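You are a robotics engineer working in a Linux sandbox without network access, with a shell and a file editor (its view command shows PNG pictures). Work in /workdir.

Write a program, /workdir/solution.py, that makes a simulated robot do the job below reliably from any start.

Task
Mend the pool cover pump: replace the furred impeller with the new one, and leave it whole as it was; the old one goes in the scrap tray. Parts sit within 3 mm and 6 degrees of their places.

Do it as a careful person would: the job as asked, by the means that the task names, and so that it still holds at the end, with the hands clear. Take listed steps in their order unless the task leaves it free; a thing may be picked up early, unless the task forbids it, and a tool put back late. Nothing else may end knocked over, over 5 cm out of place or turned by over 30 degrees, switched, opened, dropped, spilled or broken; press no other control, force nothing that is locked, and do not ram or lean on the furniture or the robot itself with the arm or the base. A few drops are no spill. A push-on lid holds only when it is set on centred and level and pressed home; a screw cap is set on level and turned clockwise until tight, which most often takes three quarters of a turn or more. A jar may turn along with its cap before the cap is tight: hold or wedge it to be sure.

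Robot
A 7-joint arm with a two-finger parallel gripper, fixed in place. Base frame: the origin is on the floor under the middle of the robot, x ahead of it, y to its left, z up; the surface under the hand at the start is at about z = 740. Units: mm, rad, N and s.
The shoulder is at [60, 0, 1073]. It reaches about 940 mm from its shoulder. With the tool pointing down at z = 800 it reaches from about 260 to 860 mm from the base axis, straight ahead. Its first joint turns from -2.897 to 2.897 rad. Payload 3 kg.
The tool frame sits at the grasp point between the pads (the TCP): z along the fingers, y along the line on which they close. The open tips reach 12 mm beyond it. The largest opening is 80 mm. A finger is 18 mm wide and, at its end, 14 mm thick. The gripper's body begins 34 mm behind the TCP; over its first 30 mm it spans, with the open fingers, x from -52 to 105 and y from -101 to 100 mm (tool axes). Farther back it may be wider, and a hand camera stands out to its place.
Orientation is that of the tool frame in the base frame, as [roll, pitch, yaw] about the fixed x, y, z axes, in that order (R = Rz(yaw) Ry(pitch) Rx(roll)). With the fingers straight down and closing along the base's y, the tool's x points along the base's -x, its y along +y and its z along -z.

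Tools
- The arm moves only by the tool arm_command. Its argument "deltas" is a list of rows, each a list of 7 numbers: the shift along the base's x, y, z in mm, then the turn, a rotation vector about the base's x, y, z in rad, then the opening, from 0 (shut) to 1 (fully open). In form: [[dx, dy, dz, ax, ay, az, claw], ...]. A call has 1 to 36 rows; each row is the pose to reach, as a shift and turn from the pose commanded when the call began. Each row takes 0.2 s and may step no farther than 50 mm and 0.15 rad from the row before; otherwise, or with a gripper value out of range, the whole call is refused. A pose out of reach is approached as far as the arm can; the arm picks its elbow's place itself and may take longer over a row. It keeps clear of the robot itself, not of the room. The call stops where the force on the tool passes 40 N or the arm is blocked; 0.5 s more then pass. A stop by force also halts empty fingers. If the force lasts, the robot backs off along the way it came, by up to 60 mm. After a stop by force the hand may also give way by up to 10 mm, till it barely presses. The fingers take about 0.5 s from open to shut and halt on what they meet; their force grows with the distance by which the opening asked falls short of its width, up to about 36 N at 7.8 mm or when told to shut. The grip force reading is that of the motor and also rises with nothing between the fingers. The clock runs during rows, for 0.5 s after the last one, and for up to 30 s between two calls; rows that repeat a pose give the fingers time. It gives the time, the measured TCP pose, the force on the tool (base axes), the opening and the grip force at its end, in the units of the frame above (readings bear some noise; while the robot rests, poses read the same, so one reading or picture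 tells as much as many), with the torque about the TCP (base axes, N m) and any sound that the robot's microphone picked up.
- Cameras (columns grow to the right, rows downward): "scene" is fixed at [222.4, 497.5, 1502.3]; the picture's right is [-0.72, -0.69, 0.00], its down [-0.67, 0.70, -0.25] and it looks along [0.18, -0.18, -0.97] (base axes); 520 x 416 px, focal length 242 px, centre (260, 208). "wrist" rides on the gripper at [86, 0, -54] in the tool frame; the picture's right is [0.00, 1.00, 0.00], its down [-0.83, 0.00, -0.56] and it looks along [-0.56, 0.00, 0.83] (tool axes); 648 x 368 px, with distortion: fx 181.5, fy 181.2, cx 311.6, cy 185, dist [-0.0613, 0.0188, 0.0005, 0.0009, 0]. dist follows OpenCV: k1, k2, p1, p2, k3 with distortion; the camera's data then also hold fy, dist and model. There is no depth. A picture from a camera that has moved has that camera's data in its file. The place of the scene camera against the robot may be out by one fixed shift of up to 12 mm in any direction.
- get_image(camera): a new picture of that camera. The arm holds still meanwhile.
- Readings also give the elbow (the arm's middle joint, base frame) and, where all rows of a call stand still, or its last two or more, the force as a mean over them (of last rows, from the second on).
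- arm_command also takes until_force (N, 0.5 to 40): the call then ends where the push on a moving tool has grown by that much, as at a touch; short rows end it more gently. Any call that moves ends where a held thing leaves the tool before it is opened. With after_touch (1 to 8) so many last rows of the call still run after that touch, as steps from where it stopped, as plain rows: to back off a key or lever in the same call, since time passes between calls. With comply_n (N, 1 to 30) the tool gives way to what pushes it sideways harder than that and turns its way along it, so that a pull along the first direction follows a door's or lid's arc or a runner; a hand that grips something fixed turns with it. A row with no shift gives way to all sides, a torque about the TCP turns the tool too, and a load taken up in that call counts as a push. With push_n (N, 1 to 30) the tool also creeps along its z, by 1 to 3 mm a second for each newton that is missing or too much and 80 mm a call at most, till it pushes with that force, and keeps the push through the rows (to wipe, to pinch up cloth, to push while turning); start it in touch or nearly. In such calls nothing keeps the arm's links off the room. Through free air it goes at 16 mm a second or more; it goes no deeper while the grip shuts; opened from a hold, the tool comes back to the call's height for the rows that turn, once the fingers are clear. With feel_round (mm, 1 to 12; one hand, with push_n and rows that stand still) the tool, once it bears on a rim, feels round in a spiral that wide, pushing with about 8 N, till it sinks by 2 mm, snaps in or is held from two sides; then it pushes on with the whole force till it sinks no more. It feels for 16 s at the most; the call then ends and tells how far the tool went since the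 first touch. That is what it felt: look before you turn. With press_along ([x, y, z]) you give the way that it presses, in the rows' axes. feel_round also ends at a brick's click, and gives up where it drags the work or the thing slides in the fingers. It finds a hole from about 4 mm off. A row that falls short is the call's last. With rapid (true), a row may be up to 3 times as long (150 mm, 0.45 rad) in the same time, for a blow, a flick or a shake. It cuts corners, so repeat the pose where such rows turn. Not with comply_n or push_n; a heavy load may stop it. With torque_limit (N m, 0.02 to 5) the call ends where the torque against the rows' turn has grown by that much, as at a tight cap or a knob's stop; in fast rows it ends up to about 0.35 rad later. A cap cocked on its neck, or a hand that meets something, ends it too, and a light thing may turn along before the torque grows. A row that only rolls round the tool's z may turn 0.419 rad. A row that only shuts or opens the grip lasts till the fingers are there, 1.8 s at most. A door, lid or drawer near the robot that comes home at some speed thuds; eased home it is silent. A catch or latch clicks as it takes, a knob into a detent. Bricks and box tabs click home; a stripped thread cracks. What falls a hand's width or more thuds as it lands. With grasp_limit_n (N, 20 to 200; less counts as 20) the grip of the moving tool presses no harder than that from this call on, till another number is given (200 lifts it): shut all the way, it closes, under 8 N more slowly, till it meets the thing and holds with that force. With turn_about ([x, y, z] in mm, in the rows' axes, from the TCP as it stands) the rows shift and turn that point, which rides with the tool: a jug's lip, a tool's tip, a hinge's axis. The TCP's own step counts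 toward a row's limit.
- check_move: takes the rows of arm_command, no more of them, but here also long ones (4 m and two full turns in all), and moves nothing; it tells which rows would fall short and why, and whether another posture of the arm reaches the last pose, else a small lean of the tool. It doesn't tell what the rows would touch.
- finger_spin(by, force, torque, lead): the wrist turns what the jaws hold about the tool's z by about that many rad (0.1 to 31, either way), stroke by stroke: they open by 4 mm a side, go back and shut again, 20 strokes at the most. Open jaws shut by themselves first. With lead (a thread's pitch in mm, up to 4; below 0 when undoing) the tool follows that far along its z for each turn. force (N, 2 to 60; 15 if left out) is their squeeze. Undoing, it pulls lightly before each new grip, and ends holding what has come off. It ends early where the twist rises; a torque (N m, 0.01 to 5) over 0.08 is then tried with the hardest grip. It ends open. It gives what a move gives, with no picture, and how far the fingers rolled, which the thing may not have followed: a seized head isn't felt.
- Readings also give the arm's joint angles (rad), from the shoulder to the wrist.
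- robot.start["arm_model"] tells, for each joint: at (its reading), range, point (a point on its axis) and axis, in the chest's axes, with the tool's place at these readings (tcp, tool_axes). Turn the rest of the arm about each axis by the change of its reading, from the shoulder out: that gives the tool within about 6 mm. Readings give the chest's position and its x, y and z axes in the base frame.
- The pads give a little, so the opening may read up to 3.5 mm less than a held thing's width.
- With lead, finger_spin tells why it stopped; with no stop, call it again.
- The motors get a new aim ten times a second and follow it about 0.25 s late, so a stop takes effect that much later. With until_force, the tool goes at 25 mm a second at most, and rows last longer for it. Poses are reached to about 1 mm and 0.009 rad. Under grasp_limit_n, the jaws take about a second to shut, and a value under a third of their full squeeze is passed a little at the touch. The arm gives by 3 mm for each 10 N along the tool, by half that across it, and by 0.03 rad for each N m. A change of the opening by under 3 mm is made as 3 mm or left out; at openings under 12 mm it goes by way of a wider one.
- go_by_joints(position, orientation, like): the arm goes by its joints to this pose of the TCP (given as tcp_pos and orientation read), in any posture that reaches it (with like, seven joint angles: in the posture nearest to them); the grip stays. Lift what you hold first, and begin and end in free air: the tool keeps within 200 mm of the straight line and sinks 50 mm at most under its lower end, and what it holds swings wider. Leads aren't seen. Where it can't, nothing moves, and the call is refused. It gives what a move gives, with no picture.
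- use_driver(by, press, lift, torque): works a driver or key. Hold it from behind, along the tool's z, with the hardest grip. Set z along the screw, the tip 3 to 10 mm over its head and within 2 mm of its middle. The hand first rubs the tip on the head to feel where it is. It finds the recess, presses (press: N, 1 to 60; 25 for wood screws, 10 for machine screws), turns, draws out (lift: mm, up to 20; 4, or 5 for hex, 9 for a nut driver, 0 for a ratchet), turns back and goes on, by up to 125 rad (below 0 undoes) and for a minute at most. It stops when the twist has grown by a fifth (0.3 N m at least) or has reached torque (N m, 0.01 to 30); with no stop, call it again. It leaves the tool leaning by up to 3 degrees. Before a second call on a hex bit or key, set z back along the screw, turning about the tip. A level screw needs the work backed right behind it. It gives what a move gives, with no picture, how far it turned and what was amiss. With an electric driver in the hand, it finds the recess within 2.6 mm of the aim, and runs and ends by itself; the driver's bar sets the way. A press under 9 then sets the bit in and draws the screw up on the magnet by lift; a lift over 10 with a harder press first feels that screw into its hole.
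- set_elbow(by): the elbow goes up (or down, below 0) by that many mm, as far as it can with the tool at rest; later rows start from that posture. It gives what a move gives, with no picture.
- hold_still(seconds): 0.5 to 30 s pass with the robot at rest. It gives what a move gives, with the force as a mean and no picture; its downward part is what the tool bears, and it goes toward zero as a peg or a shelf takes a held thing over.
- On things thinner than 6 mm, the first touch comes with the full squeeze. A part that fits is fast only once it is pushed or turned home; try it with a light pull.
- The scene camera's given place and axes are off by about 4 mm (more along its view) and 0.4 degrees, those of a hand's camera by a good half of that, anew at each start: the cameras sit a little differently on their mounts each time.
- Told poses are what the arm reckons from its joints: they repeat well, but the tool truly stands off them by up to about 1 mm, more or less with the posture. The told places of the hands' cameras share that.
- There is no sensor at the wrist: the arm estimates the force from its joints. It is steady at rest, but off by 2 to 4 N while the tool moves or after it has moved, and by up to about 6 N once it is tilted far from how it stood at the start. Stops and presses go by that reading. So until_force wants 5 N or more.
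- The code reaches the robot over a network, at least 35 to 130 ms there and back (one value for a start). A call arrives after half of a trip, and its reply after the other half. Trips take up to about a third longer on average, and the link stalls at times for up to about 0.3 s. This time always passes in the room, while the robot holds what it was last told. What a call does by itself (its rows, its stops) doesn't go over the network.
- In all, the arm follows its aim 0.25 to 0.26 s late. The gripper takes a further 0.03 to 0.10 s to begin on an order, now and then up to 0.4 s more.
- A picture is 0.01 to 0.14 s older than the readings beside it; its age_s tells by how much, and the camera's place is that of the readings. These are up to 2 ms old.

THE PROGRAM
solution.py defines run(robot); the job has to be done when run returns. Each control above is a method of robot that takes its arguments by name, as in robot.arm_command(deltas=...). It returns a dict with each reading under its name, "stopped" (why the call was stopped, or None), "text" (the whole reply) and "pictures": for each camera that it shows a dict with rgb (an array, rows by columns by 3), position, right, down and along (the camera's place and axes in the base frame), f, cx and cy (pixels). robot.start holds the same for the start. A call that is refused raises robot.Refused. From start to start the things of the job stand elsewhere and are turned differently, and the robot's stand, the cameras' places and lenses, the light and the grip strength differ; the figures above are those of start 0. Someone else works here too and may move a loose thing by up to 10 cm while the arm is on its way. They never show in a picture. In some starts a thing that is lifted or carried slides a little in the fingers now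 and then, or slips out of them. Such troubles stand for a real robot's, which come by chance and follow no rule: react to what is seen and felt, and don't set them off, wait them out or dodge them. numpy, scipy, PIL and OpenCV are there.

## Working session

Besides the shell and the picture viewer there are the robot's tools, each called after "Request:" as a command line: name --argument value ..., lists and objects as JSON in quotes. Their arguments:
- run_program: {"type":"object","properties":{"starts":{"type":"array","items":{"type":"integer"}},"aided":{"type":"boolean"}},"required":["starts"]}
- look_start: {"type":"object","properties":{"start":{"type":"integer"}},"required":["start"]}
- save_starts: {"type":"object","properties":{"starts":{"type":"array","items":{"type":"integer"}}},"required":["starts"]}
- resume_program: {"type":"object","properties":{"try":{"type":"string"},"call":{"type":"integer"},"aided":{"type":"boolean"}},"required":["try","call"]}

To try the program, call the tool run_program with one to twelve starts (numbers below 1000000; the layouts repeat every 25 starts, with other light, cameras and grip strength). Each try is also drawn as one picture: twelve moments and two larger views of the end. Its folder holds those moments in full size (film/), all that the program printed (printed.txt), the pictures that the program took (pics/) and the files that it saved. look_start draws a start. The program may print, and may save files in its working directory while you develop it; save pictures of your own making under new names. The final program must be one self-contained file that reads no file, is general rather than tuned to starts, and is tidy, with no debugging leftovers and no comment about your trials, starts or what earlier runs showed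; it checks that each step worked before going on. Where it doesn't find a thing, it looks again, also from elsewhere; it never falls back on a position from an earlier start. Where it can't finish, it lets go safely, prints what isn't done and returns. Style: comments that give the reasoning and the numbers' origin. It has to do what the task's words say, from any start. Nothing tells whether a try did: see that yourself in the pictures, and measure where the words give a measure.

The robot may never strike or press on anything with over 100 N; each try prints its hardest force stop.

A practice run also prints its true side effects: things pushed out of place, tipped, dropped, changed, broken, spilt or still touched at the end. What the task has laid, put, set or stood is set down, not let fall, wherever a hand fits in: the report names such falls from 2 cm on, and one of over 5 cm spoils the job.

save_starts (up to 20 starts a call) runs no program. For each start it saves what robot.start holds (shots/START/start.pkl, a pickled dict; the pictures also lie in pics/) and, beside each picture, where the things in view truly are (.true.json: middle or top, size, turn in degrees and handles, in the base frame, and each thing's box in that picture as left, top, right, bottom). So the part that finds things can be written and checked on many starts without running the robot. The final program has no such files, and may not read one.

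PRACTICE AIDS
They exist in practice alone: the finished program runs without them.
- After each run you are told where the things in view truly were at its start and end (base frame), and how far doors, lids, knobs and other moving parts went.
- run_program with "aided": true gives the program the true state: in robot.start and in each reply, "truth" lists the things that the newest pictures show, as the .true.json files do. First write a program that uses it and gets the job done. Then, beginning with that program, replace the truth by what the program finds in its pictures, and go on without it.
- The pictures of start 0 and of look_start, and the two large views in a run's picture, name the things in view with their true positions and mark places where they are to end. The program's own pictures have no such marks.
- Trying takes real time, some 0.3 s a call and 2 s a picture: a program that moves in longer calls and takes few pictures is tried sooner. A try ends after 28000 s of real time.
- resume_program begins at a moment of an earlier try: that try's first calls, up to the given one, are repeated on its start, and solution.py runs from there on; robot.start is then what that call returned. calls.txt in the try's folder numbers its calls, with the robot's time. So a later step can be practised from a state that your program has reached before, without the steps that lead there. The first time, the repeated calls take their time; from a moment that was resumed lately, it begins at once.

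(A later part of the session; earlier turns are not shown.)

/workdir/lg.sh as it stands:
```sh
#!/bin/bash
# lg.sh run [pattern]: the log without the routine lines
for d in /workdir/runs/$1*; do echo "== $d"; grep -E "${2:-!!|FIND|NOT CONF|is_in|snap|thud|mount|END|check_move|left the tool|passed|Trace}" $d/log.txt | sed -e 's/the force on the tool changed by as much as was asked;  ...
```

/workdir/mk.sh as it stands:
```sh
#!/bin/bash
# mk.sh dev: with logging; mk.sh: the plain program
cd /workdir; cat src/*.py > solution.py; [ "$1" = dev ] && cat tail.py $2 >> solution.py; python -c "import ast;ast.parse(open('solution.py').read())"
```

Request:
run_program --starts '[137,238,339,440,541,642,743,844,945,1046,1147,1248]'

```text
start 137: the program ran to its end; ended at 294 s after 153 calls; force stops 1, the hardest at 40 N; side effects: none; picture: runs/025_start137/film.png
truly, at the start (base frame, mm): pool cover pump middle [676.0, 437.0, 787.0], turned -123.0 degrees; new impeller middle [590.0, 352.0, 770.0], turned -159.0 degrees; strainer cage middle [681.0, 445.0, 871.0], turned -123.0 degrees; scrap top [453.0, 537.0, 744.0], turned -45.0 degrees
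truly, at the end (base frame, mm): pool cover pump middle [676.0, 437.0, 787.0], turned -123.0 degrees; strainer cage middle [681.0, 445.0, 871.0], turned -122.0 degrees; furred impeller middle [452.0, 536.0, 775.0], turned -96.0 degrees; scrap top [453.0, 537.0, 744.0], turned -45.0 degrees
The pump is mended.

start 238: the program ran to its end; ended at 371 s after 155 calls; force stops 0; side effects: none; picture: runs/025_start238/film.png
truly, at the start (base frame, mm): pool cover pump middle [644.0, 503.0, 787.0], turned -114.0 degrees; new impeller middle [614.0, 253.0, 780.0], turned 138.0 degrees; filter foam middle [648.0, 511.0, 874.0], turned -114.0 degrees; strainer cage middle [648.0, 511.0, 871.0], turned -114.0 degrees; scrap top [452.0, 537.0, 744.0], turned -45.0 degrees; impeller holder middle [610.0, 282.0, 756.0], turned -41.0 degrees; scrap tray middle [452.0, 537.0, 752.0], turned -45.0 degrees
truly, at the end (base frame, mm): pool cover pump middle [655.0, 496.0, 787.0], turned -118.0 degrees; new impeller middle [660.0, 504.0, 825.0], turned 169.0 degrees; filter foam middle [739.0, 240.0, 752.0], turned -125.0 degrees; pump chamber middle [724.0, 365.0, 768.0], turned 76.0 degrees; strainer cage middle [492.0, 387.0, 782.0], turned -114.0 degrees; furred impeller middle [452.0, 537.0, 774.0], turned -96.0 degrees; scrap top [453.0, 537.0, 744.0], turned -45.0 degrees; impeller holder middle [610.0, 282.0, 756.0], turned -41.0 degrees; scrap tray middle [453.0, 537.0, 752.0], turned -45.0 degrees
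the arm didn't get there (out of reach); trying again
Stopped: I can't find the chamber. Not done: refit the chamber; refit the cage; see that the old impeller is still in the tray.

start 339: the program ran to its end; ended at 291 s after 151 calls; force stops 0; side effects: none; picture: runs/025_start339/film.png
truly, at the start (base frame, mm): pool cover pump middle [427.0, 607.0, 787.0], turned -96.0 degrees; new impeller middle [391.0, 397.0, 770.0], turned -161.0 degrees; strainer cage middle [428.0, 616.0, 871.0], turned -96.0 degrees; scrap top [276.0, 714.0, 744.0], turned -45.0 degrees
truly, at the end (base frame, mm): pool cover pump middle [427.0, 607.0, 787.0], turned -96.0 degrees; strainer cage middle [428.0, 616.0, 871.0], turned -95.0 degrees; furred impeller middle [276.0, 712.0, 775.0], turned -76.0 degrees; scrap top [276.0, 714.0, 744.0], turned -45.0 degrees
The pump is mended.

start 440: the program ran to its end; ended at 294 s after 155 calls; force stops 0; side effects: none; picture: runs/025_start440/film.png
truly, at the start (base frame, mm): pool cover pump middle [411.0, 707.0, 787.0], turned -31.0 degrees; new impeller middle [390.0, 523.0, 770.0], turned -149.0 degrees; filter foam middle [404.0, 711.0, 874.0], turned -31.0 degrees; pump chamber middle [404.0, 711.0, 858.0], turned -31.0 degrees; strainer cage middle [404.0, 711.0, 871.0], turned -31.0 degrees; scrap top [205.0, 785.0, 744.0], turned -45.0 degrees; impeller holder middle [502.0, 474.0, 756.0], turned -45.0 degrees
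truly, at the end (base frame, mm): pool cover pump middle [411.0, 707.0, 787.0], turned -31.0 degrees; filter foam middle [404.0, 711.0, 874.0], turned -30.0 degrees; pump chamber middle [403.0, 711.0, 858.0], turned -29.0 degrees; strainer cage middle [403.0, 711.0, 871.0], turned -29.0 degrees; furred impeller middle [207.0, 785.0, 775.0], turned -10.0 degrees; scrap top [205.0, 785.0, 744.0], turned -45.0 degrees; impeller holder middle [502.0, 474.0, 756.0], turned -45.0 degrees
The pump is mended.

start 541: the program ran to its end; ended at 350 s after 176 calls; force stops 0; side effects: none; picture: runs/025_start541/film.png
truly, at the start (base frame, mm): pool cover pump middle [325.0, 596.0, 787.0], turned -72.0 degrees; new impeller middle [370.0, 453.0, 770.0], turned 89.0 degrees; strainer cage middle [322.0, 604.0, 871.0], turned -72.0 degrees; scrap top [205.0, 785.0, 744.0], turned -45.0 degrees
truly, at the end (base frame, mm): pool cover pump middle [325.0, 596.0, 787.0], turned -72.0 degrees; strainer cage middle [322.0, 605.0, 871.0], turned -76.0 degrees; furred impeller middle [207.0, 785.0, 775.0], turned -12.0 degrees; scrap top [205.0, 785.0, 744.0], turned -45.0 degrees
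the fingers are empty; trying again
The pump is mended.

start 642: the program ran to its end; ended at 289 s after 156 calls; force stops 0; side effects: none; picture: runs/025_start642/film.png
truly, at the start (base frame, mm): pool cover pump middle [553.0, 596.0, 787.0], turned -30.0 degrees; new impeller middle [695.0, 438.0, 770.0], turned 37.0 degrees; strainer cage middle [545.0, 601.0, 871.0], turned -30.0 degrees; scrap top [346.0, 714.0, 744.0], turned -45.0 degrees
truly, at the end (base frame, mm): pool cover pump middle [553.0, 596.0, 787.0], turned -30.0 degrees; strainer cage middle [546.0, 601.0, 871.0], turned -31.0 degrees; furred impeller middle [347.0, 714.0, 775.0], turned -22.0 degrees; scrap top [346.0, 714.0, 744.0], turned -45.0 degrees
The pump is mended.

start 743: the program ran to its end; ended at 285 s after 151 calls; force stops 0; side effects: none; picture: runs/025_start743/film.png
truly, at the start (base frame, mm): pool cover pump middle [518.0, 611.0, 787.0], turned -76.0 degrees; new impeller middle [617.0, 524.0, 780.0], turned 109.0 degrees; filter foam middle [516.0, 619.0, 874.0], turned -76.0 degrees; strainer cage middle [516.0, 619.0, 871.0], turned -76.0 degrees; scrap top [346.0, 785.0, 744.0], turned -45.0 degrees
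truly, at the end (base frame, mm): pool cover pump middle [518.0, 611.0, 787.0], turned -76.0 degrees; filter foam middle [516.0, 621.0, 874.0], turned -61.0 degrees; pump chamber middle [516.0, 620.0, 858.0], turned -71.0 degrees; strainer cage middle [516.0, 620.0, 871.0], turned -76.0 degrees; furred impeller middle [346.0, 784.0, 775.0], turned -78.0 degrees; scrap top [346.0, 785.0, 744.0], turned -45.0 degrees
The pump is mended.

start 844: the program ran to its end; ended at 281 s after 151 calls; force stops 0; side effects: none; picture: runs/025_start844/film.png
truly, at the start (base frame, mm): pool cover pump middle [457.0, 583.0, 787.0], turned -46.0 degrees; new impeller middle [617.0, 548.0, 770.0], turned -76.0 degrees; filter foam middle [451.0, 590.0, 874.0], turned -46.0 degrees; strainer cage middle [451.0, 590.0, 871.0], turned -46.0 degrees; scrap top [276.0, 714.0, 744.0], turned -45.0 degrees
truly, at the end (base frame, mm): pool cover pump middle [457.0, 583.0, 787.0], turned -46.0 degrees; filter foam middle [450.0, 591.0, 874.0], turned -53.0 degrees; strainer cage middle [450.0, 590.0, 871.0], turned -46.0 degrees; furred impeller middle [278.0, 714.0, 775.0], turned -16.0 degrees; scrap top [276.0, 714.0, 744.0], turned -45.0 degrees
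The pump is mended.

start 945: the program ran to its end; ended at 302 s after 153 calls; force stops 0; side effects: none; picture: runs/025_start945/film.png
truly, at the start (base frame, mm): pool cover pump middle [459.0, 660.0, 787.0], turned -40.0 degrees; new impeller middle [674.0, 399.0, 770.0], turned -108.0 degrees; filter foam middle [452.0, 666.0, 874.0], turned -40.0 degrees; strainer cage middle [452.0, 666.0, 871.0], turned -40.0 degrees; scrap top [382.0, 820.0, 744.0], turned -45.0 degrees
truly, at the end (base frame, mm): pool cover pump middle [459.0, 660.0, 787.0], turned -40.0 degrees; filter foam middle [451.0, 665.0, 874.0], turned -44.0 degrees; strainer cage middle [452.0, 666.0, 871.0], turned -39.0 degrees; furred impeller middle [371.0, 809.0, 775.0], turned -21.0 degrees; scrap top [382.0, 820.0, 744.0], turned -45.0 degrees
The pump is mended.

start 1046: the program ran to its end; ended at 285 s after 153 calls; force stops 0; side effects: none; picture: runs/025_start1046/film.png
truly, at the start (base frame, mm): pool cover pump middle [435.0, 548.0, 787.0], turned -14.0 degrees; new impeller middle [623.0, 527.0, 770.0], turned -31.0 degrees; filter foam middle [427.0, 551.0, 874.0], turned -14.0 degrees; pump chamber middle [427.0, 551.0, 858.0], turned -14.0 degrees; strainer cage middle [427.0, 551.0, 871.0], turned -14.0 degrees; scrap top [311.0, 750.0, 744.0], turned -45.0 degrees
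truly, at the end (base frame, mm): pool cover pump middle [435.0, 548.0, 787.0], turned -14.0 degrees; filter foam middle [426.0, 551.0, 874.0], turned -15.0 degrees; pump chamber middle [427.0, 550.0, 858.0], turned -14.0 degrees; strainer cage middle [427.0, 550.0, 871.0], turned -13.0 degrees; furred impeller middle [312.0, 748.0, 775.0], turned -19.0 degrees; scrap top [311.0, 750.0, 744.0], turned -45.0 degrees
The pump is mended.

start 1147: the program ran to its end; ended at 293 s after 152 calls; force stops 0; side effects: none; picture: runs/025_start1147/film.png
truly, at the start (base frame, mm): pool cover pump middle [384.0, 592.0, 787.0], turned -100.0 degrees; new impeller middle [655.0, 463.0, 770.0], turned -57.0 degrees; filter foam middle [386.0, 601.0, 874.0], turned -100.0 degrees; strainer cage middle [386.0, 601.0, 871.0], turned -100.0 degrees; scrap top [240.0, 750.0, 744.0], turned -45.0 degrees
truly, at the end (base frame, mm): pool cover pump middle [384.0, 592.0, 787.0], turned -100.0 degrees; filter foam middle [386.0, 601.0, 874.0], turned -105.0 degrees; strainer cage middle [386.0, 601.0, 871.0], turned -100.0 degrees; furred impeller middle [241.0, 750.0, 775.0], turned -74.0 degrees; scrap top [240.0, 750.0, 744.0], turned -45.0 degrees
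The pump is mended.

start 1248: the program ran to its end; ended at 290 s after 154 calls; force stops 0; side effects: none; picture: runs/025_start1248/film.png
truly, at the start (base frame, mm): pool cover pump middle [480.0, 654.0, 787.0], turned -95.0 degrees; new impeller middle [445.0, 479.0, 770.0], turned -83.0 degrees; filter foam middle [481.0, 663.0, 874.0], turned -95.0 degrees; strainer cage middle [481.0, 663.0, 871.0], turned -95.0 degrees; scrap top [276.0, 714.0, 744.0], turned -45.0 degrees; scrap tray middle [276.0, 714.0, 752.0], turned -45.0 degrees; impeller holder middle [573.0, 403.0, 756.0], turned -45.0 degrees
truly, at the end (base frame, mm): pool cover pump middle [480.0, 654.0, 787.0], turned -95.0 degrees; filter foam middle [480.0, 663.0, 874.0], turned -94.0 degrees; strainer cage middle [480.0, 663.0, 871.0], turned -95.0 degrees; furred impeller middle [277.0, 714.0, 775.0], turned -76.0 degrees; scrap top [276.0, 714.0, 744.0], turned -45.0 degrees; scrap tray middle [276.0, 714.0, 752.0], turned -45.0 degrees; impeller holder middle [573.0, 403.0, 756.0], turned -45.0 degrees
The pump is mended.
```

View /workdir/runs/025_start238/film.png

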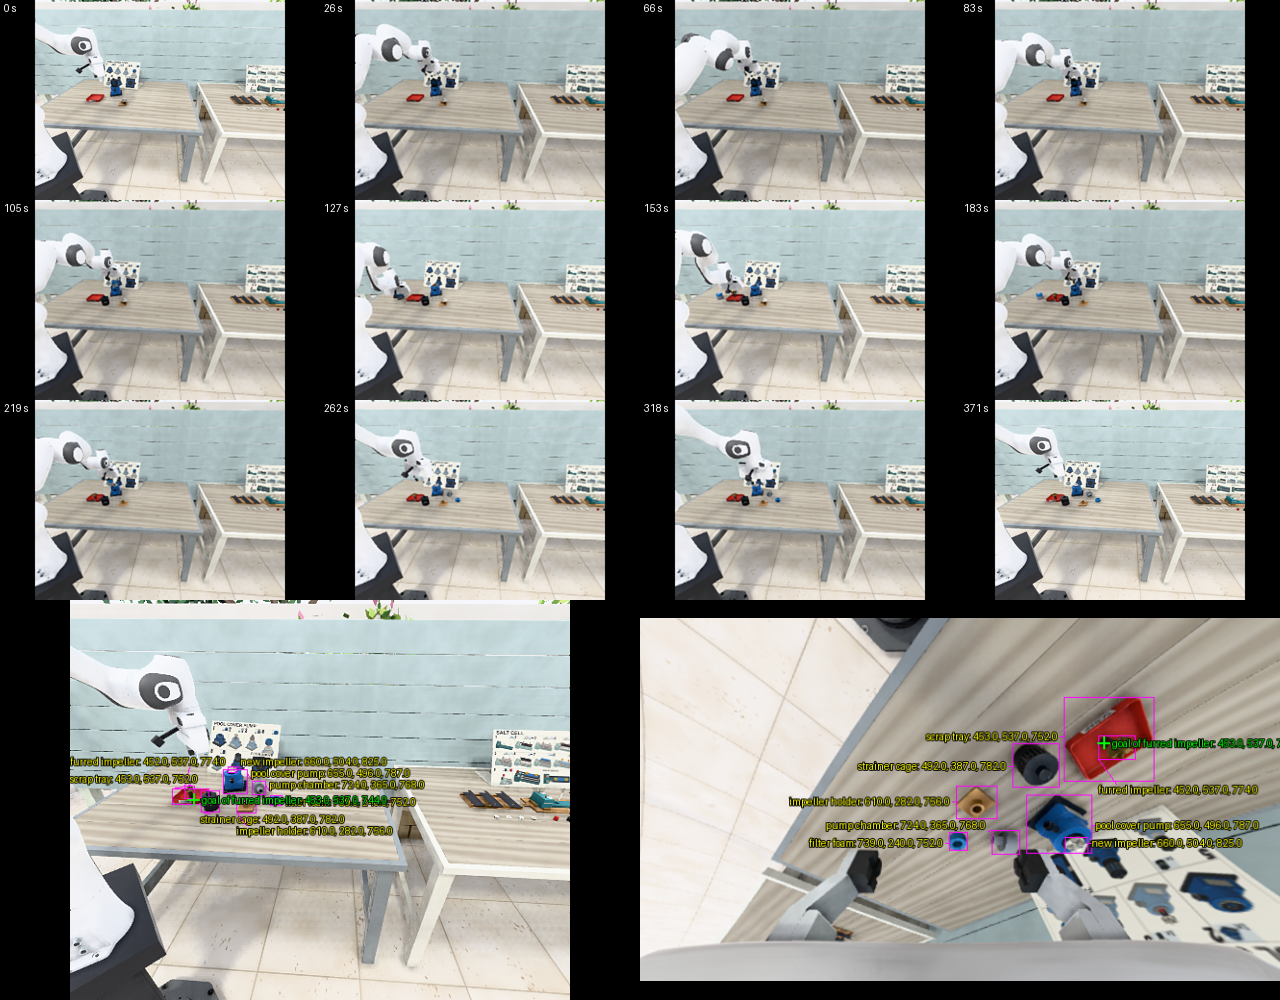

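```bash
cd /workdir; ls runs/025_start238 runs/025_start238/pics | head -80 | tr '\n' ' '; echo; sed -n 95,160p runs/025_start238/calls.txt | cut -c1-170; grep -n -i "stop\|force" runs/025_start137/calls.txt | cut -c1-200 | head -20
```

```text
runs/025_start238: calls.txt film film.png pics printed.txt solution.py  runs/025_start238/pics: 000_scene.json 000_scene.png 000_wrist.json 000_wrist.png 002_wrist.json 002_wrist.png 005_wrist.json 005_wrist.png 007_wrist.json 007_wrist.png 011_wrist.json 011_wrist.png 014_wrist.json 014_wrist.png 017_wrist.json 017_wrist.png 020_wrist.json 020_wrist.png 027_wrist.json 027_wrist.png 033_wrist.json 033_wrist.png 038_wrist.json 038_wrist.png 045_wrist.json 045_wrist.png 049_wrist.json 049_wrist.png 055_wrist.json 055_wrist.png 061_wrist.json 061_wrist.png 068_wrist.json 068_wrist.png 072_wrist.json 072_wrist.png 077_wrist.json 077_wrist.png 082_wrist.json 082_wrist.png 089_wrist.json 089_wrist.png 094_wrist.json 094_wrist.png 100_wrist.json 100_wrist.png 106_wrist.json 106_wrist.png 113_wrist.json 113_wrist.png 117_wrist.json 117_wrist.png 123_wrist.json 123_wrist.png 133_wrist.json 133_wrist.png 140_wrist.json 140_wrist.png 145_wrist.json 145_wrist.png 148_wrist.json 148_wrist.png 151_wrist.json 151_wrist.png 153_wrist.json 153_wrist.png 155_wrist.json 155_wrist.png 159_wrist.json 159_wrist.png 162_wrist.json 
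95 202.9 s get_image
96 204.0 s check_move
97 205.2 s arm_command
98 207.6 s arm_command
99 209.3 s arm_command
100 209.4 s get_image
101 211.0 s arm_command
102 213.0 s arm_command
103 219.0 s arm_command
104 220.2 s arm_command
105 223.8 s hold_still
106 225.5 s arm_command
107 231.0 s arm_command
108 231.1 s get_image
109 234.7 s arm_command
110 236.0 s arm_command
111 237.3 s arm_command
112 238.8 s arm_command
113 240.2 s arm_command
114 241.5 s arm_command
115 241.6 s get_image
116 242.2 s check_move
117 242.3 s check_move
118 244.6 s arm_command
119 244.7 s get_image
120 250.1 s arm_command
121 250.9 s arm_command
122 250.9 s get_image
123 262.1 s arm_command
124 262.1 s get_image
125 265.7 s arm_command
126 265.8 s get_image
127 269.4 s arm_command
128 269.4 s get_image
129 284.3 s arm_command
130 285.3 s arm_command
131 285.4 s get_image
132 290.8 s arm_command
133 295.2 s arm_command
134 295.2 s get_image
135 300.6 s arm_command
136 302.2 s arm_command
137 302.3 s get_image
138 318.0 s arm_command
139 320.0 s arm_command
140 320.1 s get_image
141 325.4 s arm_command
142 325.4 s get_image
143 330.4 s arm_command
144 330.5 s get_image
145 340.6 s check_move
146 340.7 s check_move
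147 346.1 s arm_command
148 349.9 s arm_command
149 350.1 s get_image
150 354.9 s arm_command
151 354.9 s get_image
152 361.4 s arm_command
153 362.8 s arm_command
154 368.2 s arm_command
155 371.4 s arm_command
```

```bash
cd /workdir; python - <<'EOF'
import cv2,numpy as np
ims=[cv2.imread(f'runs/025_start238/pics/{n}_wrist.png') for n in ('117','123','133','140','145','148')]
for im,n in zip(ims,('117','123','133','140','145','148')): cv2.putText(im,n,(5,20),0,0.7,(0,0,255),2)
cv2.imwrite('/tmp/m.png',np.vstack([np.hstack(ims[i:i+2]) for i in (0,2,4)]))
EOF
./mk.sh dev
```

```text
(no output)
```

View /tmp/m.png

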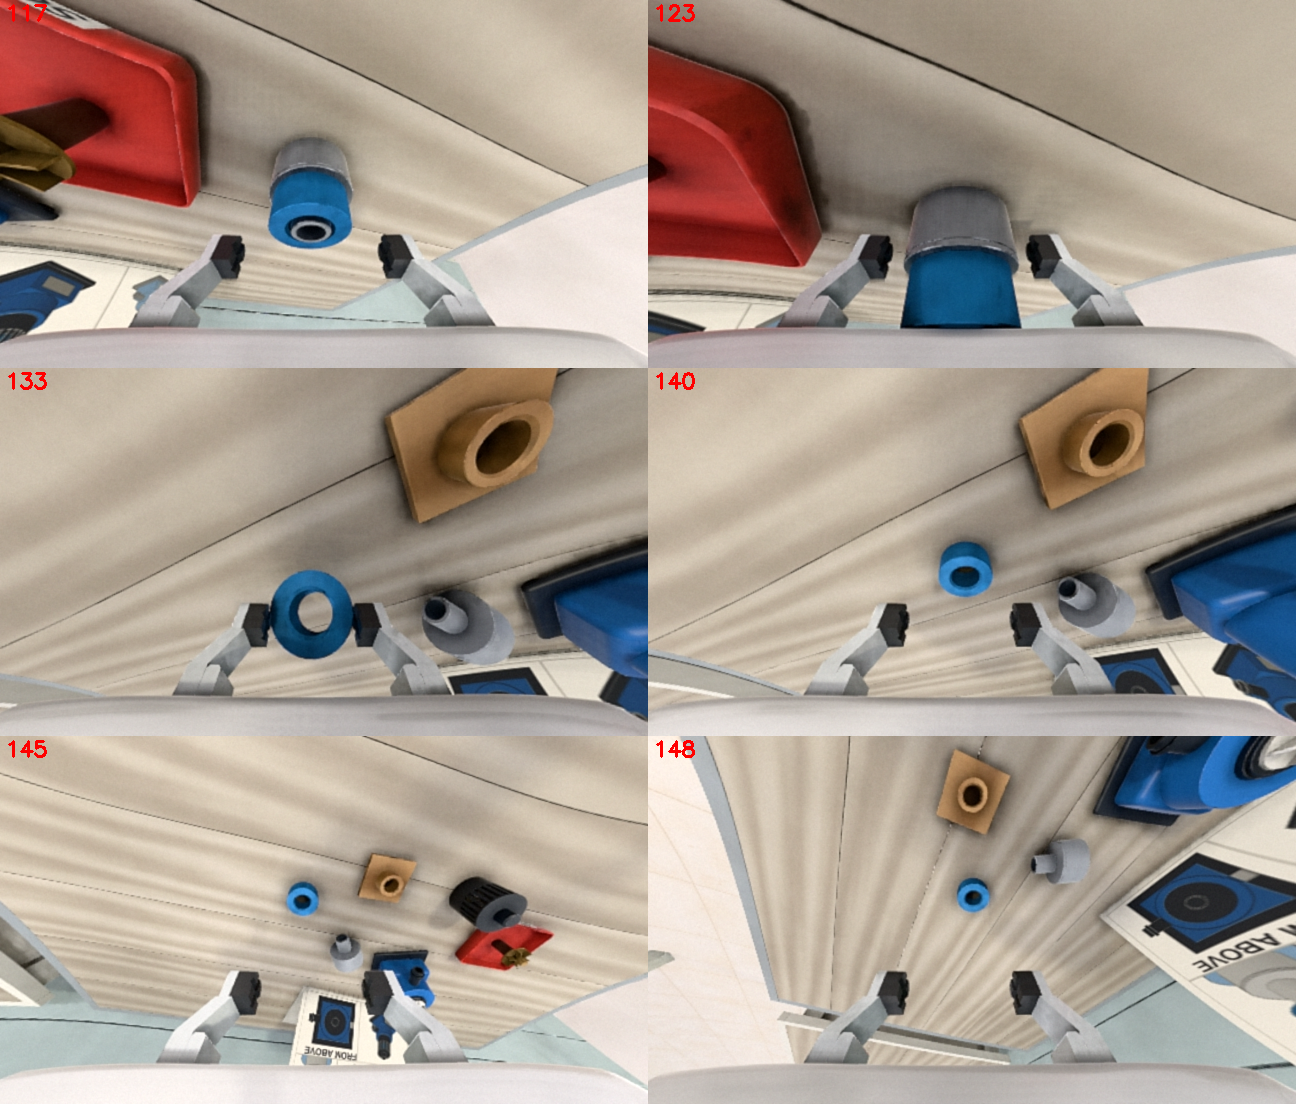

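Request:
run_program --starts '[238,137]' --aided true

```text
start 238: the program ran to its end; ended at 372 s after 196 calls; force stops 0; side effects: none; picture: runs/026_start238/film.png
truly, at the start (base frame, mm): pool cover pump middle [644.0, 503.0, 787.0], turned -114.0 degrees; new impeller middle [614.0, 253.0, 780.0], turned 138.0 degrees; filter foam middle [648.0, 511.0, 874.0], turned -114.0 degrees; strainer cage middle [648.0, 511.0, 871.0], turned -114.0 degrees; scrap top [452.0, 537.0, 744.0], turned -45.0 degrees; impeller holder middle [610.0, 282.0, 756.0], turned -41.0 degrees; scrap tray middle [452.0, 537.0, 752.0], turned -45.0 degrees
truly, at the end (base frame, mm): pool cover pump middle [644.0, 503.0, 787.0], turned -114.0 degrees; filter foam middle [647.0, 511.0, 874.0], turned -112.0 degrees; strainer cage middle [648.0, 511.0, 871.0], turned 137.0 degrees; furred impeller middle [451.0, 536.0, 775.0], turned -156.0 degrees; scrap top [452.0, 537.0, 744.0], turned -45.0 degrees; impeller holder middle [610.0, 282.0, 756.0], turned -41.0 degrees; scrap tray middle [452.0, 537.0, 752.0], turned -45.0 degrees
the fingers are empty; trying again
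the fingers are empty; trying again
The pump is mended.

start 137: the program ran to its end; ended at 293 s after 152 calls; force stops 0; side effects: none; picture: runs/026_start137/film.png
truly, at the start (base frame, mm): pool cover pump middle [676.0, 437.0, 787.0], turned -123.0 degrees; new impeller middle [590.0, 352.0, 770.0], turned -159.0 degrees; strainer cage middle [681.0, 445.0, 871.0], turned -123.0 degrees; scrap top [453.0, 537.0, 744.0], turned -45.0 degrees
truly, at the end (base frame, mm): pool cover pump middle [676.0, 437.0, 787.0], turned -123.0 degrees; filter foam middle [681.0, 444.0, 874.0], turned -121.0 degrees; strainer cage middle [681.0, 445.0, 871.0], turned -122.0 degrees; furred impeller middle [452.0, 537.0, 775.0], turned -96.0 degrees; scrap top [453.0, 537.0, 744.0], turned -45.0 degrees
The pump is mended.
```

```bash
cd /workdir; ./lg.sh 026_start238 'hold|!!|picked|HANDLE|left|NOT|FIND|plan' 200 | head -70; cat > solution.py <<'EOF'
def run(robot):
    print(robot.start['text'][:900])
    r = robot.get_image(camera='wrist')
    for t in r.get('truth', []): print(t['name'], t.get('centre'), t.get('tilt'))
EOF
```

```text
== /workdir/runs/026_start238
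  36.2  v7 keep holder p[608.6 281.3 739.7] tilt0 yaw49 ERR[-1.4 -0.7 -0.3] true tilt 0 yaw -41.0
  36.2 mount [-0.1 -0.   0.1] [-0.1  0.2  0.1] pump p[647.  510.1 739.9] tilt0 yaw-114 ERR[-0.7 -1.1  0.4] true tilt 0 yaw -114.0  ['pump', 'leaflet', 'tray', 'holder', 'new impeller']
  36.2 HANDLE #15 cage table 
  36.2  plan cage [647.2 510.  910.4] az0 l10 w 21 43 -> table 0.0 [491.5 385.3 822.5] az0 l10
  77.1  plan cage [647.1 509.9 910.4] az0 l10 w 21 43 -> table 0.0 [491.4 385.4 822.5] az0 l10
  84.8  picked cage [14.2 -0.3 82.1] gap 20.7
  92.2  v10 hold [13.9 -0.6 82.2] cage p[491.6 385.4 775.1] tilt1 yaw-114 ERR[ 0.  -0.8 -0.4] true tilt 0 yaw -114.0 gap 20.3
 100.1 HANDLE #34 chamber table 
 100.1  plan chamber [647.1 510.  855.9] az0 l10 w 57 79 -> table 0.0 [342.9 639.9 768. ] az-0 l10
 104.7  plan chamber [647.2 509.7 855.7] az0 l10 w 57 79 -> table 0.0 [342.9 639.9 768. ] az-0 l10
 113.2  picked chamber [ 5.3 -0.5 27.4] gap 56.6
 122.2  v14 hold [ 7.2 -0.  36. ] chamber p[343.1 639.2 767.3] tilt0 yaw-89 ERR[-0.7 -0.8  0.3] true tilt 0 yaw -87.0 gap 56.2
 130.1 HANDLE #54 old impeller tray 
 130.1  plan old impeller [647.4 509.9 849.7] az-5 l10 w 41 63 -> tray 0 [451.6 536.9 799. ] az0 l10
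 136.1  plan old impeller [647.5 510.2 850.1] az-5 l10 w 41 63 -> tray 0 [451.6 536.9 799. ] az-0 l10
 144.3  picked old impeller [ 9.4  0.6 54.6] gap 40.2
 146.3    #65 stopped in row 4: the held thing left the tool [] z 905.2 F [-1.5, 0.9, -2.3] gap 0.0
 147.8 !! #65 travel Mishap('the fingers are empty')
 154.7 FIND old impeller
 166.4 HANDLE #75 old impeller tray 
 166.4  plan old impeller [647.3 509.5 850.1] az54 l10 w 41 63 -> tray 0 [451.6 536.9 799. ] az0 l10
 172.8  plan old impeller [647.8 509.8 850.1] az54 l10 w 41 63 -> tray 0 [451.6 536.9 799. ] az0 l10
 180.5  picked old impeller [ 9.5 -0.1 55.7] gap 40.2
 187.7  v23 hold [ 8.9 -0.2 56.5] old impeller p[452.8 536.9 778. ] tilt0 yaw-156 ERR[ 0.6 -0.  -1.5] true tilt 0 yaw -156.0 gap 40.2
 195.9 HANDLE #93 new impeller pump 
 195.9  plan new impeller [612.6 252.  794.2] az-29 l10 w 41 63 -> pump 0 [647.2 510.5 850.4] az-6 l10
 203.1  plan new impeller [614.1 252.8 794.2] az22 l10 w 41 63 -> pump 0 [647.2 510.5 850.4] az-6 l10
 213.2  picked new impeller [ 7.9 -0.  44.6] gap 41.0
 220.0  v27 hold [ 8.6  0.1 43.8] new impeller p[646.5 510.2 854.2] tilt0 yaw-54 ERR[-0.4 -0.8 -0.3] true tilt 1 yaw 126.0 gap 41.0
 229.9 HANDLE #113 chamber pump 
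 229.9  plan chamber [341.9 640.4 768. ] az-0 l10 w 57 79 -> pump 0 [647.3 510.3 855.8] az-0 l10
 239.9  plan chamber [342.9 640.2 768. ] az0 l10 w 57 79 -> pump 0 [647.3 510.3 855.8] az-0 l10
 248.4  picked chamber [ 5.  -0.3 27.8] gap 56.2
 257.4  v31 hold [ 4.1 -0.6 28.9] chamber p[648.8 510.2 872.4] tilt0 yaw-114 ERR[-0.2 -0.6 -0.6] true tilt 1 yaw -112.0 gap 56.2
 272.7 HANDLE #138 cage pump 
 272.7  plan cage [491.5 385.  822.5] az0 l10 w 21 43 -> pump 0 [647.5 510.6 910.6] az0 l10
 277.5  plan cage [491.3 385.2 822.5] az0 l10 w 21 43 -> pump 0 [647.5 510.6 910.6] az1 l10
 285.4  picked cage [14.1 -0.1 81. ] gap 20.7
 287.3    #149 stopped in row 4: the held thing left the tool [] z 841.0 F [-2.9, 1.6, -1.3] gap 0.0
 288.9 !! #149 travel Mishap('the fingers are empty')
 295.8 FIND cage
 308.2 HANDLE #159 cage pump 
 308.2  plan cage [490.2 385.5 822.5] az60 l10 w 21 43 -> pump 0 [647.5 510.6 910.6] az-53 l10
 315.1  plan cage [490.5 385.5 822.5] az60 l10 w 21 43 -> pump 0 [647.5 510.6 910.6] az-53 l10
 323.5  picked cage [15.1 -0.1 80.9] gap 20.7
 333.6  v40 hold [14.4 -1.4 81.5] cage p[646.5 509.5 904.8] tilt0 yaw-115 ERR[-0.2 -1.5 -0.7] true tilt 0 yaw 137.0 gap 20.7
```

Request:
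resume_program --try "025_start238" --call 103 --aided true

```text
start 238: the program ran to its end; ended at 219 s after 1 calls; force stops 0; side effects: cp foam is still touched; picture: runs/027_start238/film.png
truly, at the start (base frame, mm): pool cover pump middle [644.0, 503.0, 787.0], turned -114.0 degrees; new impeller middle [614.0, 253.0, 780.0], turned 138.0 degrees; filter foam middle [648.0, 511.0, 874.0], turned -114.0 degrees; strainer cage middle [648.0, 511.0, 871.0], turned -114.0 degrees; scrap top [452.0, 537.0, 744.0], turned -45.0 degrees; impeller holder middle [610.0, 282.0, 756.0], turned -41.0 degrees; scrap tray middle [452.0, 537.0, 752.0], turned -45.0 degrees
truly, at the end (base frame, mm): pool cover pump middle [644.0, 503.0, 787.0], turned -114.0 degrees; new impeller middle [649.0, 511.0, 825.0], turned 127.0 degrees; filter foam middle [616.0, 523.0, 892.0], turned -107.0 degrees; pump chamber middle [616.0, 523.0, 876.0], turned -107.0 degrees; strainer cage middle [492.0, 387.0, 782.0], turned -114.0 degrees; furred impeller middle [452.0, 537.0, 774.0], turned -96.0 degrees; scrap top [453.0, 537.0, 744.0], turned -45.0 degrees; scrap tray middle [453.0, 537.0, 752.0], turned -45.0 degrees; leaflet middle [819.0, 671.0, 873.0], turned -54.0 degrees; impeller holder middle [610.0, 282.0, 756.0], turned -41.0 degrees
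clock: 219.0
tcp_pos: [615.8, 523.1, 902.3]
orientation: [3.138, 0.176, -2.375]
ft_force: [-1.8, 1.5, 0.5]
torque: [-0.04, -0.03, -0.03]
finger_gap: 48.0
grip_force: 33.7
joint angles: [0.602, 0.778, 0.197, 1.412, -0.182, 0.792, 0.082]
elbow: [280.9, 172.1, 1240.9]
joints allow a turn about the tool's z of: [2.443, -4.014]
chest position: [0.1, -0.1, 1072.8]
chest axes: [[1.0, 0.0, 0.0001], [0.0, 1.0, 0.0], [-0.0001, 0.0, 1.0]]
pool cover pump [644.0, 503.0, 787.0] 0
new impeller [649.0, 511.0, 825.0] 0
filter foam [616.0, 523.0, 892.0] 1
pump chamber [616.0, 523.0, 876.0] 2
strainer cage [492.0, 387.0, 782.0] 0
furred impeller [452.0, 537.0, 774.0] 0
scrap None None
scrap tray [453.0, 537.0, 752.0] 0
leaflet [819.0, 671.0, 873.0] 0
impeller holder [610.0, 282.0, 756.0] 0
```

Request:
resume_program --try "025_start238" --call 104 --aided true

```text
start 238: the program ran to its end; ended at 220 s after 1 calls; force stops 0; side effects: cp foam is still touched; picture: runs/028_start238/film.png
truly, at the start (base frame, mm): pool cover pump middle [644.0, 503.0, 787.0], turned -114.0 degrees; new impeller middle [614.0, 253.0, 780.0], turned 138.0 degrees; filter foam middle [648.0, 511.0, 874.0], turned -114.0 degrees; strainer cage middle [648.0, 511.0, 871.0], turned -114.0 degrees; scrap top [452.0, 537.0, 744.0], turned -45.0 degrees; impeller holder middle [610.0, 282.0, 756.0], turned -41.0 degrees; scrap tray middle [452.0, 537.0, 752.0], turned -45.0 degrees
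truly, at the end (base frame, mm): pool cover pump middle [656.0, 498.0, 799.0], turned -114.0 degrees; new impeller middle [669.0, 502.0, 835.0], turned 125.0 degrees; filter foam middle [644.0, 514.0, 904.0], turned -110.0 degrees; pump chamber middle [644.0, 513.0, 888.0], turned -110.0 degrees; strainer cage middle [492.0, 387.0, 782.0], turned -114.0 degrees; furred impeller middle [452.0, 537.0, 774.0], turned -96.0 degrees; scrap top [453.0, 537.0, 744.0], turned -45.0 degrees; leaflet middle [819.0, 671.0, 873.0], turned -54.0 degrees; scrap tray middle [453.0, 537.0, 752.0], turned -45.0 degrees; impeller holder middle [610.0, 282.0, 756.0], turned -41.0 degrees
clock: 220.2
tcp_pos: [644.5, 513.7, 914.3]
orientation: [3.135, 0.182, -2.421]
ft_force: [-13.7, 5.6, 15.7]
torque: [-0.09, 0.0, -0.32]
finger_gap: 48.0
grip_force: 33.5
joint angles: [0.585, 0.815, 0.187, 1.316, -0.168, 0.845, 0.082]
elbow: [289.9, 170.1, 1230.9]
joints allow a turn about the tool's z of: [2.269, -4.014]
chest position: [-0.8, -0.2, 1073.0]
chest axes: [[1.0, 0.0, 0.0007], [0.0, 1.0, 0.0002], [-0.0007, -0.0002, 1.0]]
pool cover pump [656.0, 498.0, 799.0] 14
new impeller [669.0, 502.0, 835.0] 14
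filter foam [645.0, 514.0, 904.0] 3
pump chamber [644.0, 513.0, 888.0] 3
strainer cage [492.0, 387.0, 782.0] 0
furred impeller [452.0, 537.0, 774.0] 0
scrap None None
leaflet [819.0, 671.0, 873.0] 0
scrap tray [453.0, 537.0, 752.0] 0
impeller holder [610.0, 282.0, 756.0] 0
```

```bash
cd /workdir; paste <(awk '{print $1,$2-p,$4; p=$2}' runs/025_start137/calls.txt) <(awk '{print $1,$2-p,$4; p=$2}' runs/026_start137/calls.txt) | awk '{d=$2-$5; if(d>0.3||d<-0.3||$3!=$6)print}' | head -50; grep -n "snap\|picked\|is_in" runs/026_start137/log.txt | cut -c1-170
```

```text
25 1.7 arm_command	25 1.1 arm_command
26 2 arm_command	26 1.4 arm_command
27 5.7 arm_command	27 2.1 arm_command
28 1.6 arm_command	28 5.8 arm_command
29 0.1 get_image	29 1.5 arm_command
30 1.5 arm_command	30 0.1 get_image
32 2 arm_command	32 1.4 arm_command
33 1.4 arm_command	33 2.2 arm_command
35 0.1 get_image	35 1.4 arm_command
36 0.9 check_move	36 0.1 get_image
37 5.2 arm_command	37 1 check_move
38 0.1 get_image	38 5.1 arm_command
39 1.1 check_move	39 0.1 get_image
40 1.2 arm_command	40 0.9 check_move
41 2.4 arm_command	41 1.2 arm_command
42 1.7 arm_command	42 2.4 arm_command
43 0.1 get_image	43 1.6 arm_command
44 1.1 arm_command	44 0.1 get_image
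45 1.4 arm_command	45 1.7 arm_command
74 0.9 check_move	74 0.6 check_move
99 2.1 arm_command	99 1.6 arm_command
101 1 arm_command	101 1.7 arm_command
102 1.4 arm_command	102 2 arm_command
103 2 arm_command	103 4.9 arm_command
104 4.9 arm_command	104 0.1 get_image
105 0 get_image	105 1.8 arm_command
106 1.8 arm_command	106 0.8 arm_command
107 0.7 arm_command	107 2.2 arm_command
109 2.1 arm_command	109 1 arm_command
113 1 arm_command	113 1.8 arm_command
116 1.4 arm_command	116 0 get_image
117 0 get_image	117 1.1 check_move
118 1 check_move	118 5 arm_command
119 5 arm_command	119 0.1 get_image
120 0.1 get_image	120 0.7 check_move
121 0.9 check_move	121 1.2 arm_command
122 1.3 arm_command	122 2.4 arm_command
123 2.4 arm_command	123 1.8 arm_command
124 1.7 arm_command	124 0.1 get_image
125 0.2 get_image	125 1.6 arm_command
126 1.5 arm_command	126 2 arm_command
127 2.1 arm_command	127 5.8 arm_command
128 5.9 arm_command	128 0.9 arm_command
129 1 arm_command	129 0.1 get_image
130 0 get_image	130 1.7 arm_command
131 1.7 arm_command	131 0.8 arm_command
132 0.8 arm_command	132 3.7 arm_command
133 3.8 arm_command	133 2.4 arm_command
134 2.2 arm_command	134 1 arm_command
139 1 arm_command	139 2 arm_command
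11:  85.1  picked cage [15.4  0.4 81.2] gap 21.0
22: 116.6  picked chamber [ 5.4  0.8 28.6] gap 57.1
33: 145.7  picked old impeller [10.1 -0.1 55. ] gap 40.3
43: 174.2  picked new impeller [ 7.2 -0.5 43.6] gap 40.9
46: 187.1  is_in True foot [-0.2 -0.1 11. ] F [-0.3, 0.5, -0.2]
54: 207.0  picked chamber [ 4.2  0.2 27.6] gap 57.1
58: 224.1    #112  ['heard: snap'] z 855.9 F [-7.5, -6.4, 18.2] gap 57.1
59: 226.9  is_in True foot [ 0.2 -0.2 -1.1] F [-1.1, -1.4, 1.2]
67: 244.1  picked cage [15.  -0.6 81.3] gap 21.0
71: 265.5    #138  ['heard: snap'] z 909.9 F [-5.5, -5.6, 20.7] gap 21.0
72: 268.5  is_in True foot [ 1.1  0.3 -0.6] F [2.1, -1.5, 0.7]
```

```bash
cd /workdir; awk '{printf "%s:%.1f%s ", $1,$2-p,substr($4,1,1); p=$2}' runs/025_start137/calls.txt; echo; echo;  awk '{printf "%s:%.1f%s ", $1,$2-p,substr($4,1,1); p=$2}' runs/026_start137/calls.txt; cat > solution.py <<'EOF'
def run(robot):
    print(robot.start['text'][:330])
EOF
```

```text
1:3.6a 2:0.1g 3:3.6a 4:0.1g 5:3.6a 6:0.1g 7:7.5a 8:1.4a 9:0.1g 10:4.8a 11:0.1g 12:5.2a 13:0.1g 14:5.2a 15:0.1g 16:30.1c 17:5.6a 18:5.2a 19:0.1g 20:0.8c 21:1.3a 22:2.3a 23:1.6a 24:0.1g 25:1.7a 26:2.0a 27:5.7a 28:1.6a 29:0.1g 30:1.5a 31:1.4a 32:2.0a 33:1.4a 34:1.4a 35:0.1g 36:0.9c 37:5.2a 38:0.1g 39:1.1c 40:1.2a 41:2.4a 42:1.7a 43:0.1g 44:1.1a 45:1.4a 46:2.0a 47:5.1a 48:0.1g 49:1.7a 50:1.4a 51:2.3a 52:1.4a 53:1.4a 54:0.1g 55:0.9c 56:4.0a 57:0.1g 58:0.9c 59:1.2a 60:2.4a 61:1.7a 62:0.1g 63:1.1a 64:1.4a 65:2.0a 66:5.6a 67:0.1g 68:1.8a 69:1.4a 70:2.1a 71:1.4a 72:1.4a 73:0.1g 74:0.9c 75:3.6a 76:0.1g 77:0.7c 78:1.2a 79:2.4a 80:1.8a 81:0.0g 82:1.7a 83:2.0a 84:3.8a 85:0.1g 86:2.0a 87:0.8a 88:2.4a 89:1.6a 90:1.3a 91:1.4a 92:0.1g 93:4.8c 94:4.3a 95:0.1g 96:1.2c 97:1.3a 98:2.4a 99:2.1a 100:0.0g 101:1.0a 102:1.4a 103:2.0a 104:4.9a 105:0.0g 106:1.8a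 107:0.7a 108:2.2a 109:2.1a 110:1.0a 111:1.0a 112:1.0a 113:1.0a 114:1.8a 115:1.4a 116:1.4a 117:0.0g 118:1.0c 119:5.0a 120:0.1g 121:0.9c 122:1.3a 123:2.4a 124:1.7a 125:0.2g 126:1.5a 127:2.1a 128:5.9a 129:1.0a 130:0.0g 131:1.7a 132:0.8a 133:3.8a 134:2.2a 135:0.9a 136:1.0a 137:1.0a 138:1.0a 139:1.0a 140:2.0a 141:1.4a 142:1.4a 143:0.0g 144:0.6c 145:0.1c 146:5.2a 147:0.1g 148:4.3a 149:0.0g 150:2.5a 151:1.4a 152:5.4a 153:2.6a 

1:3.6a 2:0.1g 3:3.6a 4:0.1g 5:3.6a 6:0.1g 7:7.4a 8:1.4a 9:0.1g 10:4.8a 11:0.1g 12:5.2a 13:0.1g 14:5.3a 15:0.0g 16:30.1c 17:5.7a 18:5.2a 19:0.0g 20:0.9c 21:1.2a 22:2.4a 23:1.5a 24:0.1g 25:1.1a 26:1.4a 27:2.1a 28:5.8a 29:1.5a 30:0.1g 31:1.4a 32:1.4a 33:2.2a 34:1.4a 35:1.4a 36:0.1g 37:1.0c 38:5.1a 39:0.1g 40:0.9c 41:1.2a 42:2.4a 43:1.6a 44:0.1g 45:1.7a 46:2.0a 47:5.1a 48:0.1g 49:1.6a 50:1.3a 51:2.4a 52:1.4a 53:1.4a 54:0.1g 55:0.9c 56:4.1a 57:0.1g 58:0.8c 59:1.3a 60:2.3a 61:1.6a 62:0.1g 63:1.1a 64:1.4a 65:2.2a 66:5.7a 67:0.1g 68:1.8a 69:1.4a 70:2.2a 71:1.4a 72:1.3a 73:0.1g 74:0.6c 75:3.6a 76:0.1g 77:0.9c 78:1.1a 79:2.5a 80:1.7a 81:0.1g 82:1.7a 83:2.0a 84:3.9a 85:0.1g 86:1.9a 87:0.8a 88:2.4a 89:1.8a 90:1.4a 91:1.4a 92:0.3g 93:4.5c 94:4.3a 95:0.1g 96:1.0c 97:1.2a 98:2.4a 99:1.6a 100:0.0g 101:1.7a 102:2.0a 103:4.9a 104:0.1g 105:1.8a 106:0.8a 107:2.2a 108:2.3a 109:1.0a 110:1.0a 111:1.0a 112:1.0a 113:1.8a 114:1.8a 115:1.4a 116:0.0g 117:1.1c 118:5.0a 119:0.1g 120:0.7c 121:1.2a 122:2.4a 123:1.8a 124:0.1g 125:1.6a 126:2.0a 127:5.8a 128:0.9a 129:0.1g 130:1.7a 131:0.8a 132:3.7a 133:2.4a 134:1.0a 135:1.0a 136:1.0a 137:1.0a 138:1.0a 139:2.0a 140:1.4a 141:1.3a 142:0.1g 143:0.6c 144:0.0c 145:5.3a 146:0.1g 147:4.2a 148:0.1g 149:2.3a 150:1.4a 151:5.4a 152:2.6a 
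```

Request:
resume_program --try "025_start137" --call 99

```text
start 137: the program ran to its end; ended at 206 s after 0 calls; force stops 1, the hardest at 40 N; side effects: none; picture: runs/029_start137/film.png
truly, at the start (base frame, mm): pool cover pump middle [676.0, 437.0, 787.0], turned -123.0 degrees; new impeller middle [590.0, 352.0, 770.0], turned -159.0 degrees; strainer cage middle [681.0, 445.0, 871.0], turned -123.0 degrees; scrap top [453.0, 537.0, 744.0], turned -45.0 degrees
truly, at the end (base frame, mm): pool cover pump middle [676.0, 437.0, 787.0], turned -123.0 degrees; new impeller middle [680.0, 445.0, 825.0], turned 178.0 degrees; filter foam middle [456.0, 375.0, 785.0], turned -116.0 degrees; pump chamber middle [458.0, 374.0, 770.0], turned -115.0 degrees; strainer cage middle [672.0, 140.0, 782.0], turned -146.0 degrees; furred impeller middle [452.0, 536.0, 775.0], turned -96.0 degrees; scrap top [453.0, 537.0, 744.0], turned -45.0 degrees; scrap tray middle [453.0, 537.0, 752.0], turned -45.0 degrees; impeller holder middle [750.0, 226.0, 756.0], turned -45.0 degrees; leaflet middle [836.0, 577.0, 873.0], turned -50.0 degrees
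clock: 206.1
tcp_pos: [458.2, 375.9, 767.6]
orientation: [-3.142, 0.176, -2.38]
ft_force: [-0.9, 0.4, -0.4]
torque: [-0.11, -0.14, 0.0]
finger_gap: 79.0
grip_force: 0.1
joint angles: [0.843, 0.55, -0.056, 2.297, 0.192, 0.122, -0.152]
elbow: [220.0, 172.1, 1298.9]
joints allow a turn about the tool's z of: [2.967, -4.538]
chest p
```

```bash
cd /workdir; ls runs/025_start137; cat runs/025_start137/printed.txt; python - <<'EOF'
import cv2,numpy as np,glob
fs=sorted(glob.glob('runs/025_start137/pics/*_wrist.png')); print([f[-13:-10] for f in fs])
EOF
```

```text
calls.txt
film
film.png
pics
printed.txt
solution.py
The pump is mended.
['000', '002', '005', '007', '011', '014', '017', '020', '027', '033', '039', '046', '050', '056', '062', '069', '072', '078', '084', '091', '095', '100', '105', '113', '117', '122', '128', '141', '145', '150', '156', '170', '174', '177']
```

```bash
cd /workdir; cat > solution.py <<'EOF'
def run(robot):
    print(robot.start['stopped']); print(robot.start['text'])
EOF
```

```text
(no output)
```

Request:
resume_program --try "025_start137" --call 99

```text
start 137: the program ran to its end; ended at 206 s after 0 calls; force stops 1, the hardest at 40 N; side effects: none; picture: runs/030_start137/film.png
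truly, at the start (base frame, mm): pool cover pump middle [676.0, 437.0, 787.0], turned -123.0 degrees; new impeller middle [590.0, 352.0, 770.0], turned -159.0 degrees; strainer cage middle [681.0, 445.0, 871.0], turned -123.0 degrees; scrap top [453.0, 537.0, 744.0], turned -45.0 degrees
truly, at the end (base frame, mm): pool cover pump middle [676.0, 437.0, 787.0], turned -123.0 degrees; new impeller middle [680.0, 445.0, 825.0], turned 178.0 degrees; filter foam middle [456.0, 375.0, 785.0], turned -116.0 degrees; pump chamber middle [458.0, 374.0, 770.0], turned -115.0 degrees; strainer cage middle [672.0, 140.0, 782.0], turned -146.0 degrees; furred impeller middle [452.0, 536.0, 775.0], turned -96.0 degrees; scrap top [453.0, 537.0, 744.0], turned -45.0 degrees; scrap tray middle [453.0, 537.0, 752.0], turned -45.0 degrees; impeller holder middle [750.0, 226.0, 756.0], turned -45.0 degrees; leaflet middle [836.0, 577.0, 873.0], turned -50.0 degrees
stopped in row 6: the force on the tool passed its limit at 40 N (the readings are from after the stop); the commanded pose is now the measured one
clock: 206.1
tcp_pos: [458.2, 375.9, 767.6]
orientation: [-3.142, 0.176, -2.38]
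ft_force: [-0.9, 0.4, -0.4]
torque: [-0.11, -0.14, 0.0]
finger_gap: 79.0
grip_force: 0.1
joint angles: [0.843, 0.55, -0.056, 2.297, 0.192, 0.122, -0.152]
elbow: [220.0, 172.1, 1298.9]
joints allow a turn about the tool's z of: [2.967, -4.538]
chest position: [0.1, -0.1, 1072.9]
chest axes: [[1.0, 0.0, 0.0], [0.0, 1.0, 0.0], [0.0, 0.0, 1.0]]
stops so far: 1, the hardest at 40 N
stopped in row 6: the force on the tool passed its limit at 40 N (the readings are from after the stop); the commanded pose is now the measured one
```

Request:
resume_program --try "025_start137" --call 98

```text
start 137: the program ran to its end; ended at 204 s after 0 calls; force stops 0; side effects: none; picture: runs/031_start137/film.png
truly, at the start (base frame, mm): pool cover pump middle [676.0, 437.0, 787.0], turned -123.0 degrees; new impeller middle [590.0, 352.0, 770.0], turned -159.0 degrees; strainer cage middle [681.0, 445.0, 871.0], turned -123.0 degrees; scrap top [453.0, 537.0, 744.0], turned -45.0 degrees
truly, at the end (base frame, mm): pool cover pump middle [676.0, 437.0, 787.0], turned -123.0 degrees; new impeller middle [680.0, 445.0, 825.0], turned 178.0 degrees; filter foam middle [456.0, 375.0, 785.0], turned -116.0 degrees; pump chamber middle [457.0, 374.0, 770.0], turned -115.0 degrees; strainer cage middle [672.0, 140.0, 782.0], turned -146.0 degrees; furred impeller middle [452.0, 536.0, 775.0], turned -96.0 degrees; scrap top [453.0, 537.0, 744.0], turned -45.0 degrees; scrap tray middle [453.0, 537.0, 752.0], turned -45.0 degrees; impeller holder middle [750.0, 226.0, 756.0], turned -45.0 degrees; leaflet middle [836.0, 577.0, 873.0], turned -50.0 degrees
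None
clock: 204.0
tcp_pos: [458.4, 375.1, 777.8]
orientation: [-3.142, 0.174, -2.38]
ft_force: [-0.1, 0.1, 1.1]
torque: [-0.2, -0.01, -0.05]
finger_gap: 79.0
grip_force: 0.1
joint angles: [0.848, 0.52, -0.065, 2.309, 0.188, 0.141, -0.15]
elbow: [215.0, 168.1, 1305.9]
joints allow a turn about the tool's z of: [2.967, -4.538]
chest position: [0.1, -0.1, 1072.9]
chest axes: [[1.0, 0.0, 0.0], [0.0, 1.0, 0.0], [0.0, 0.0, 1.0]]
```

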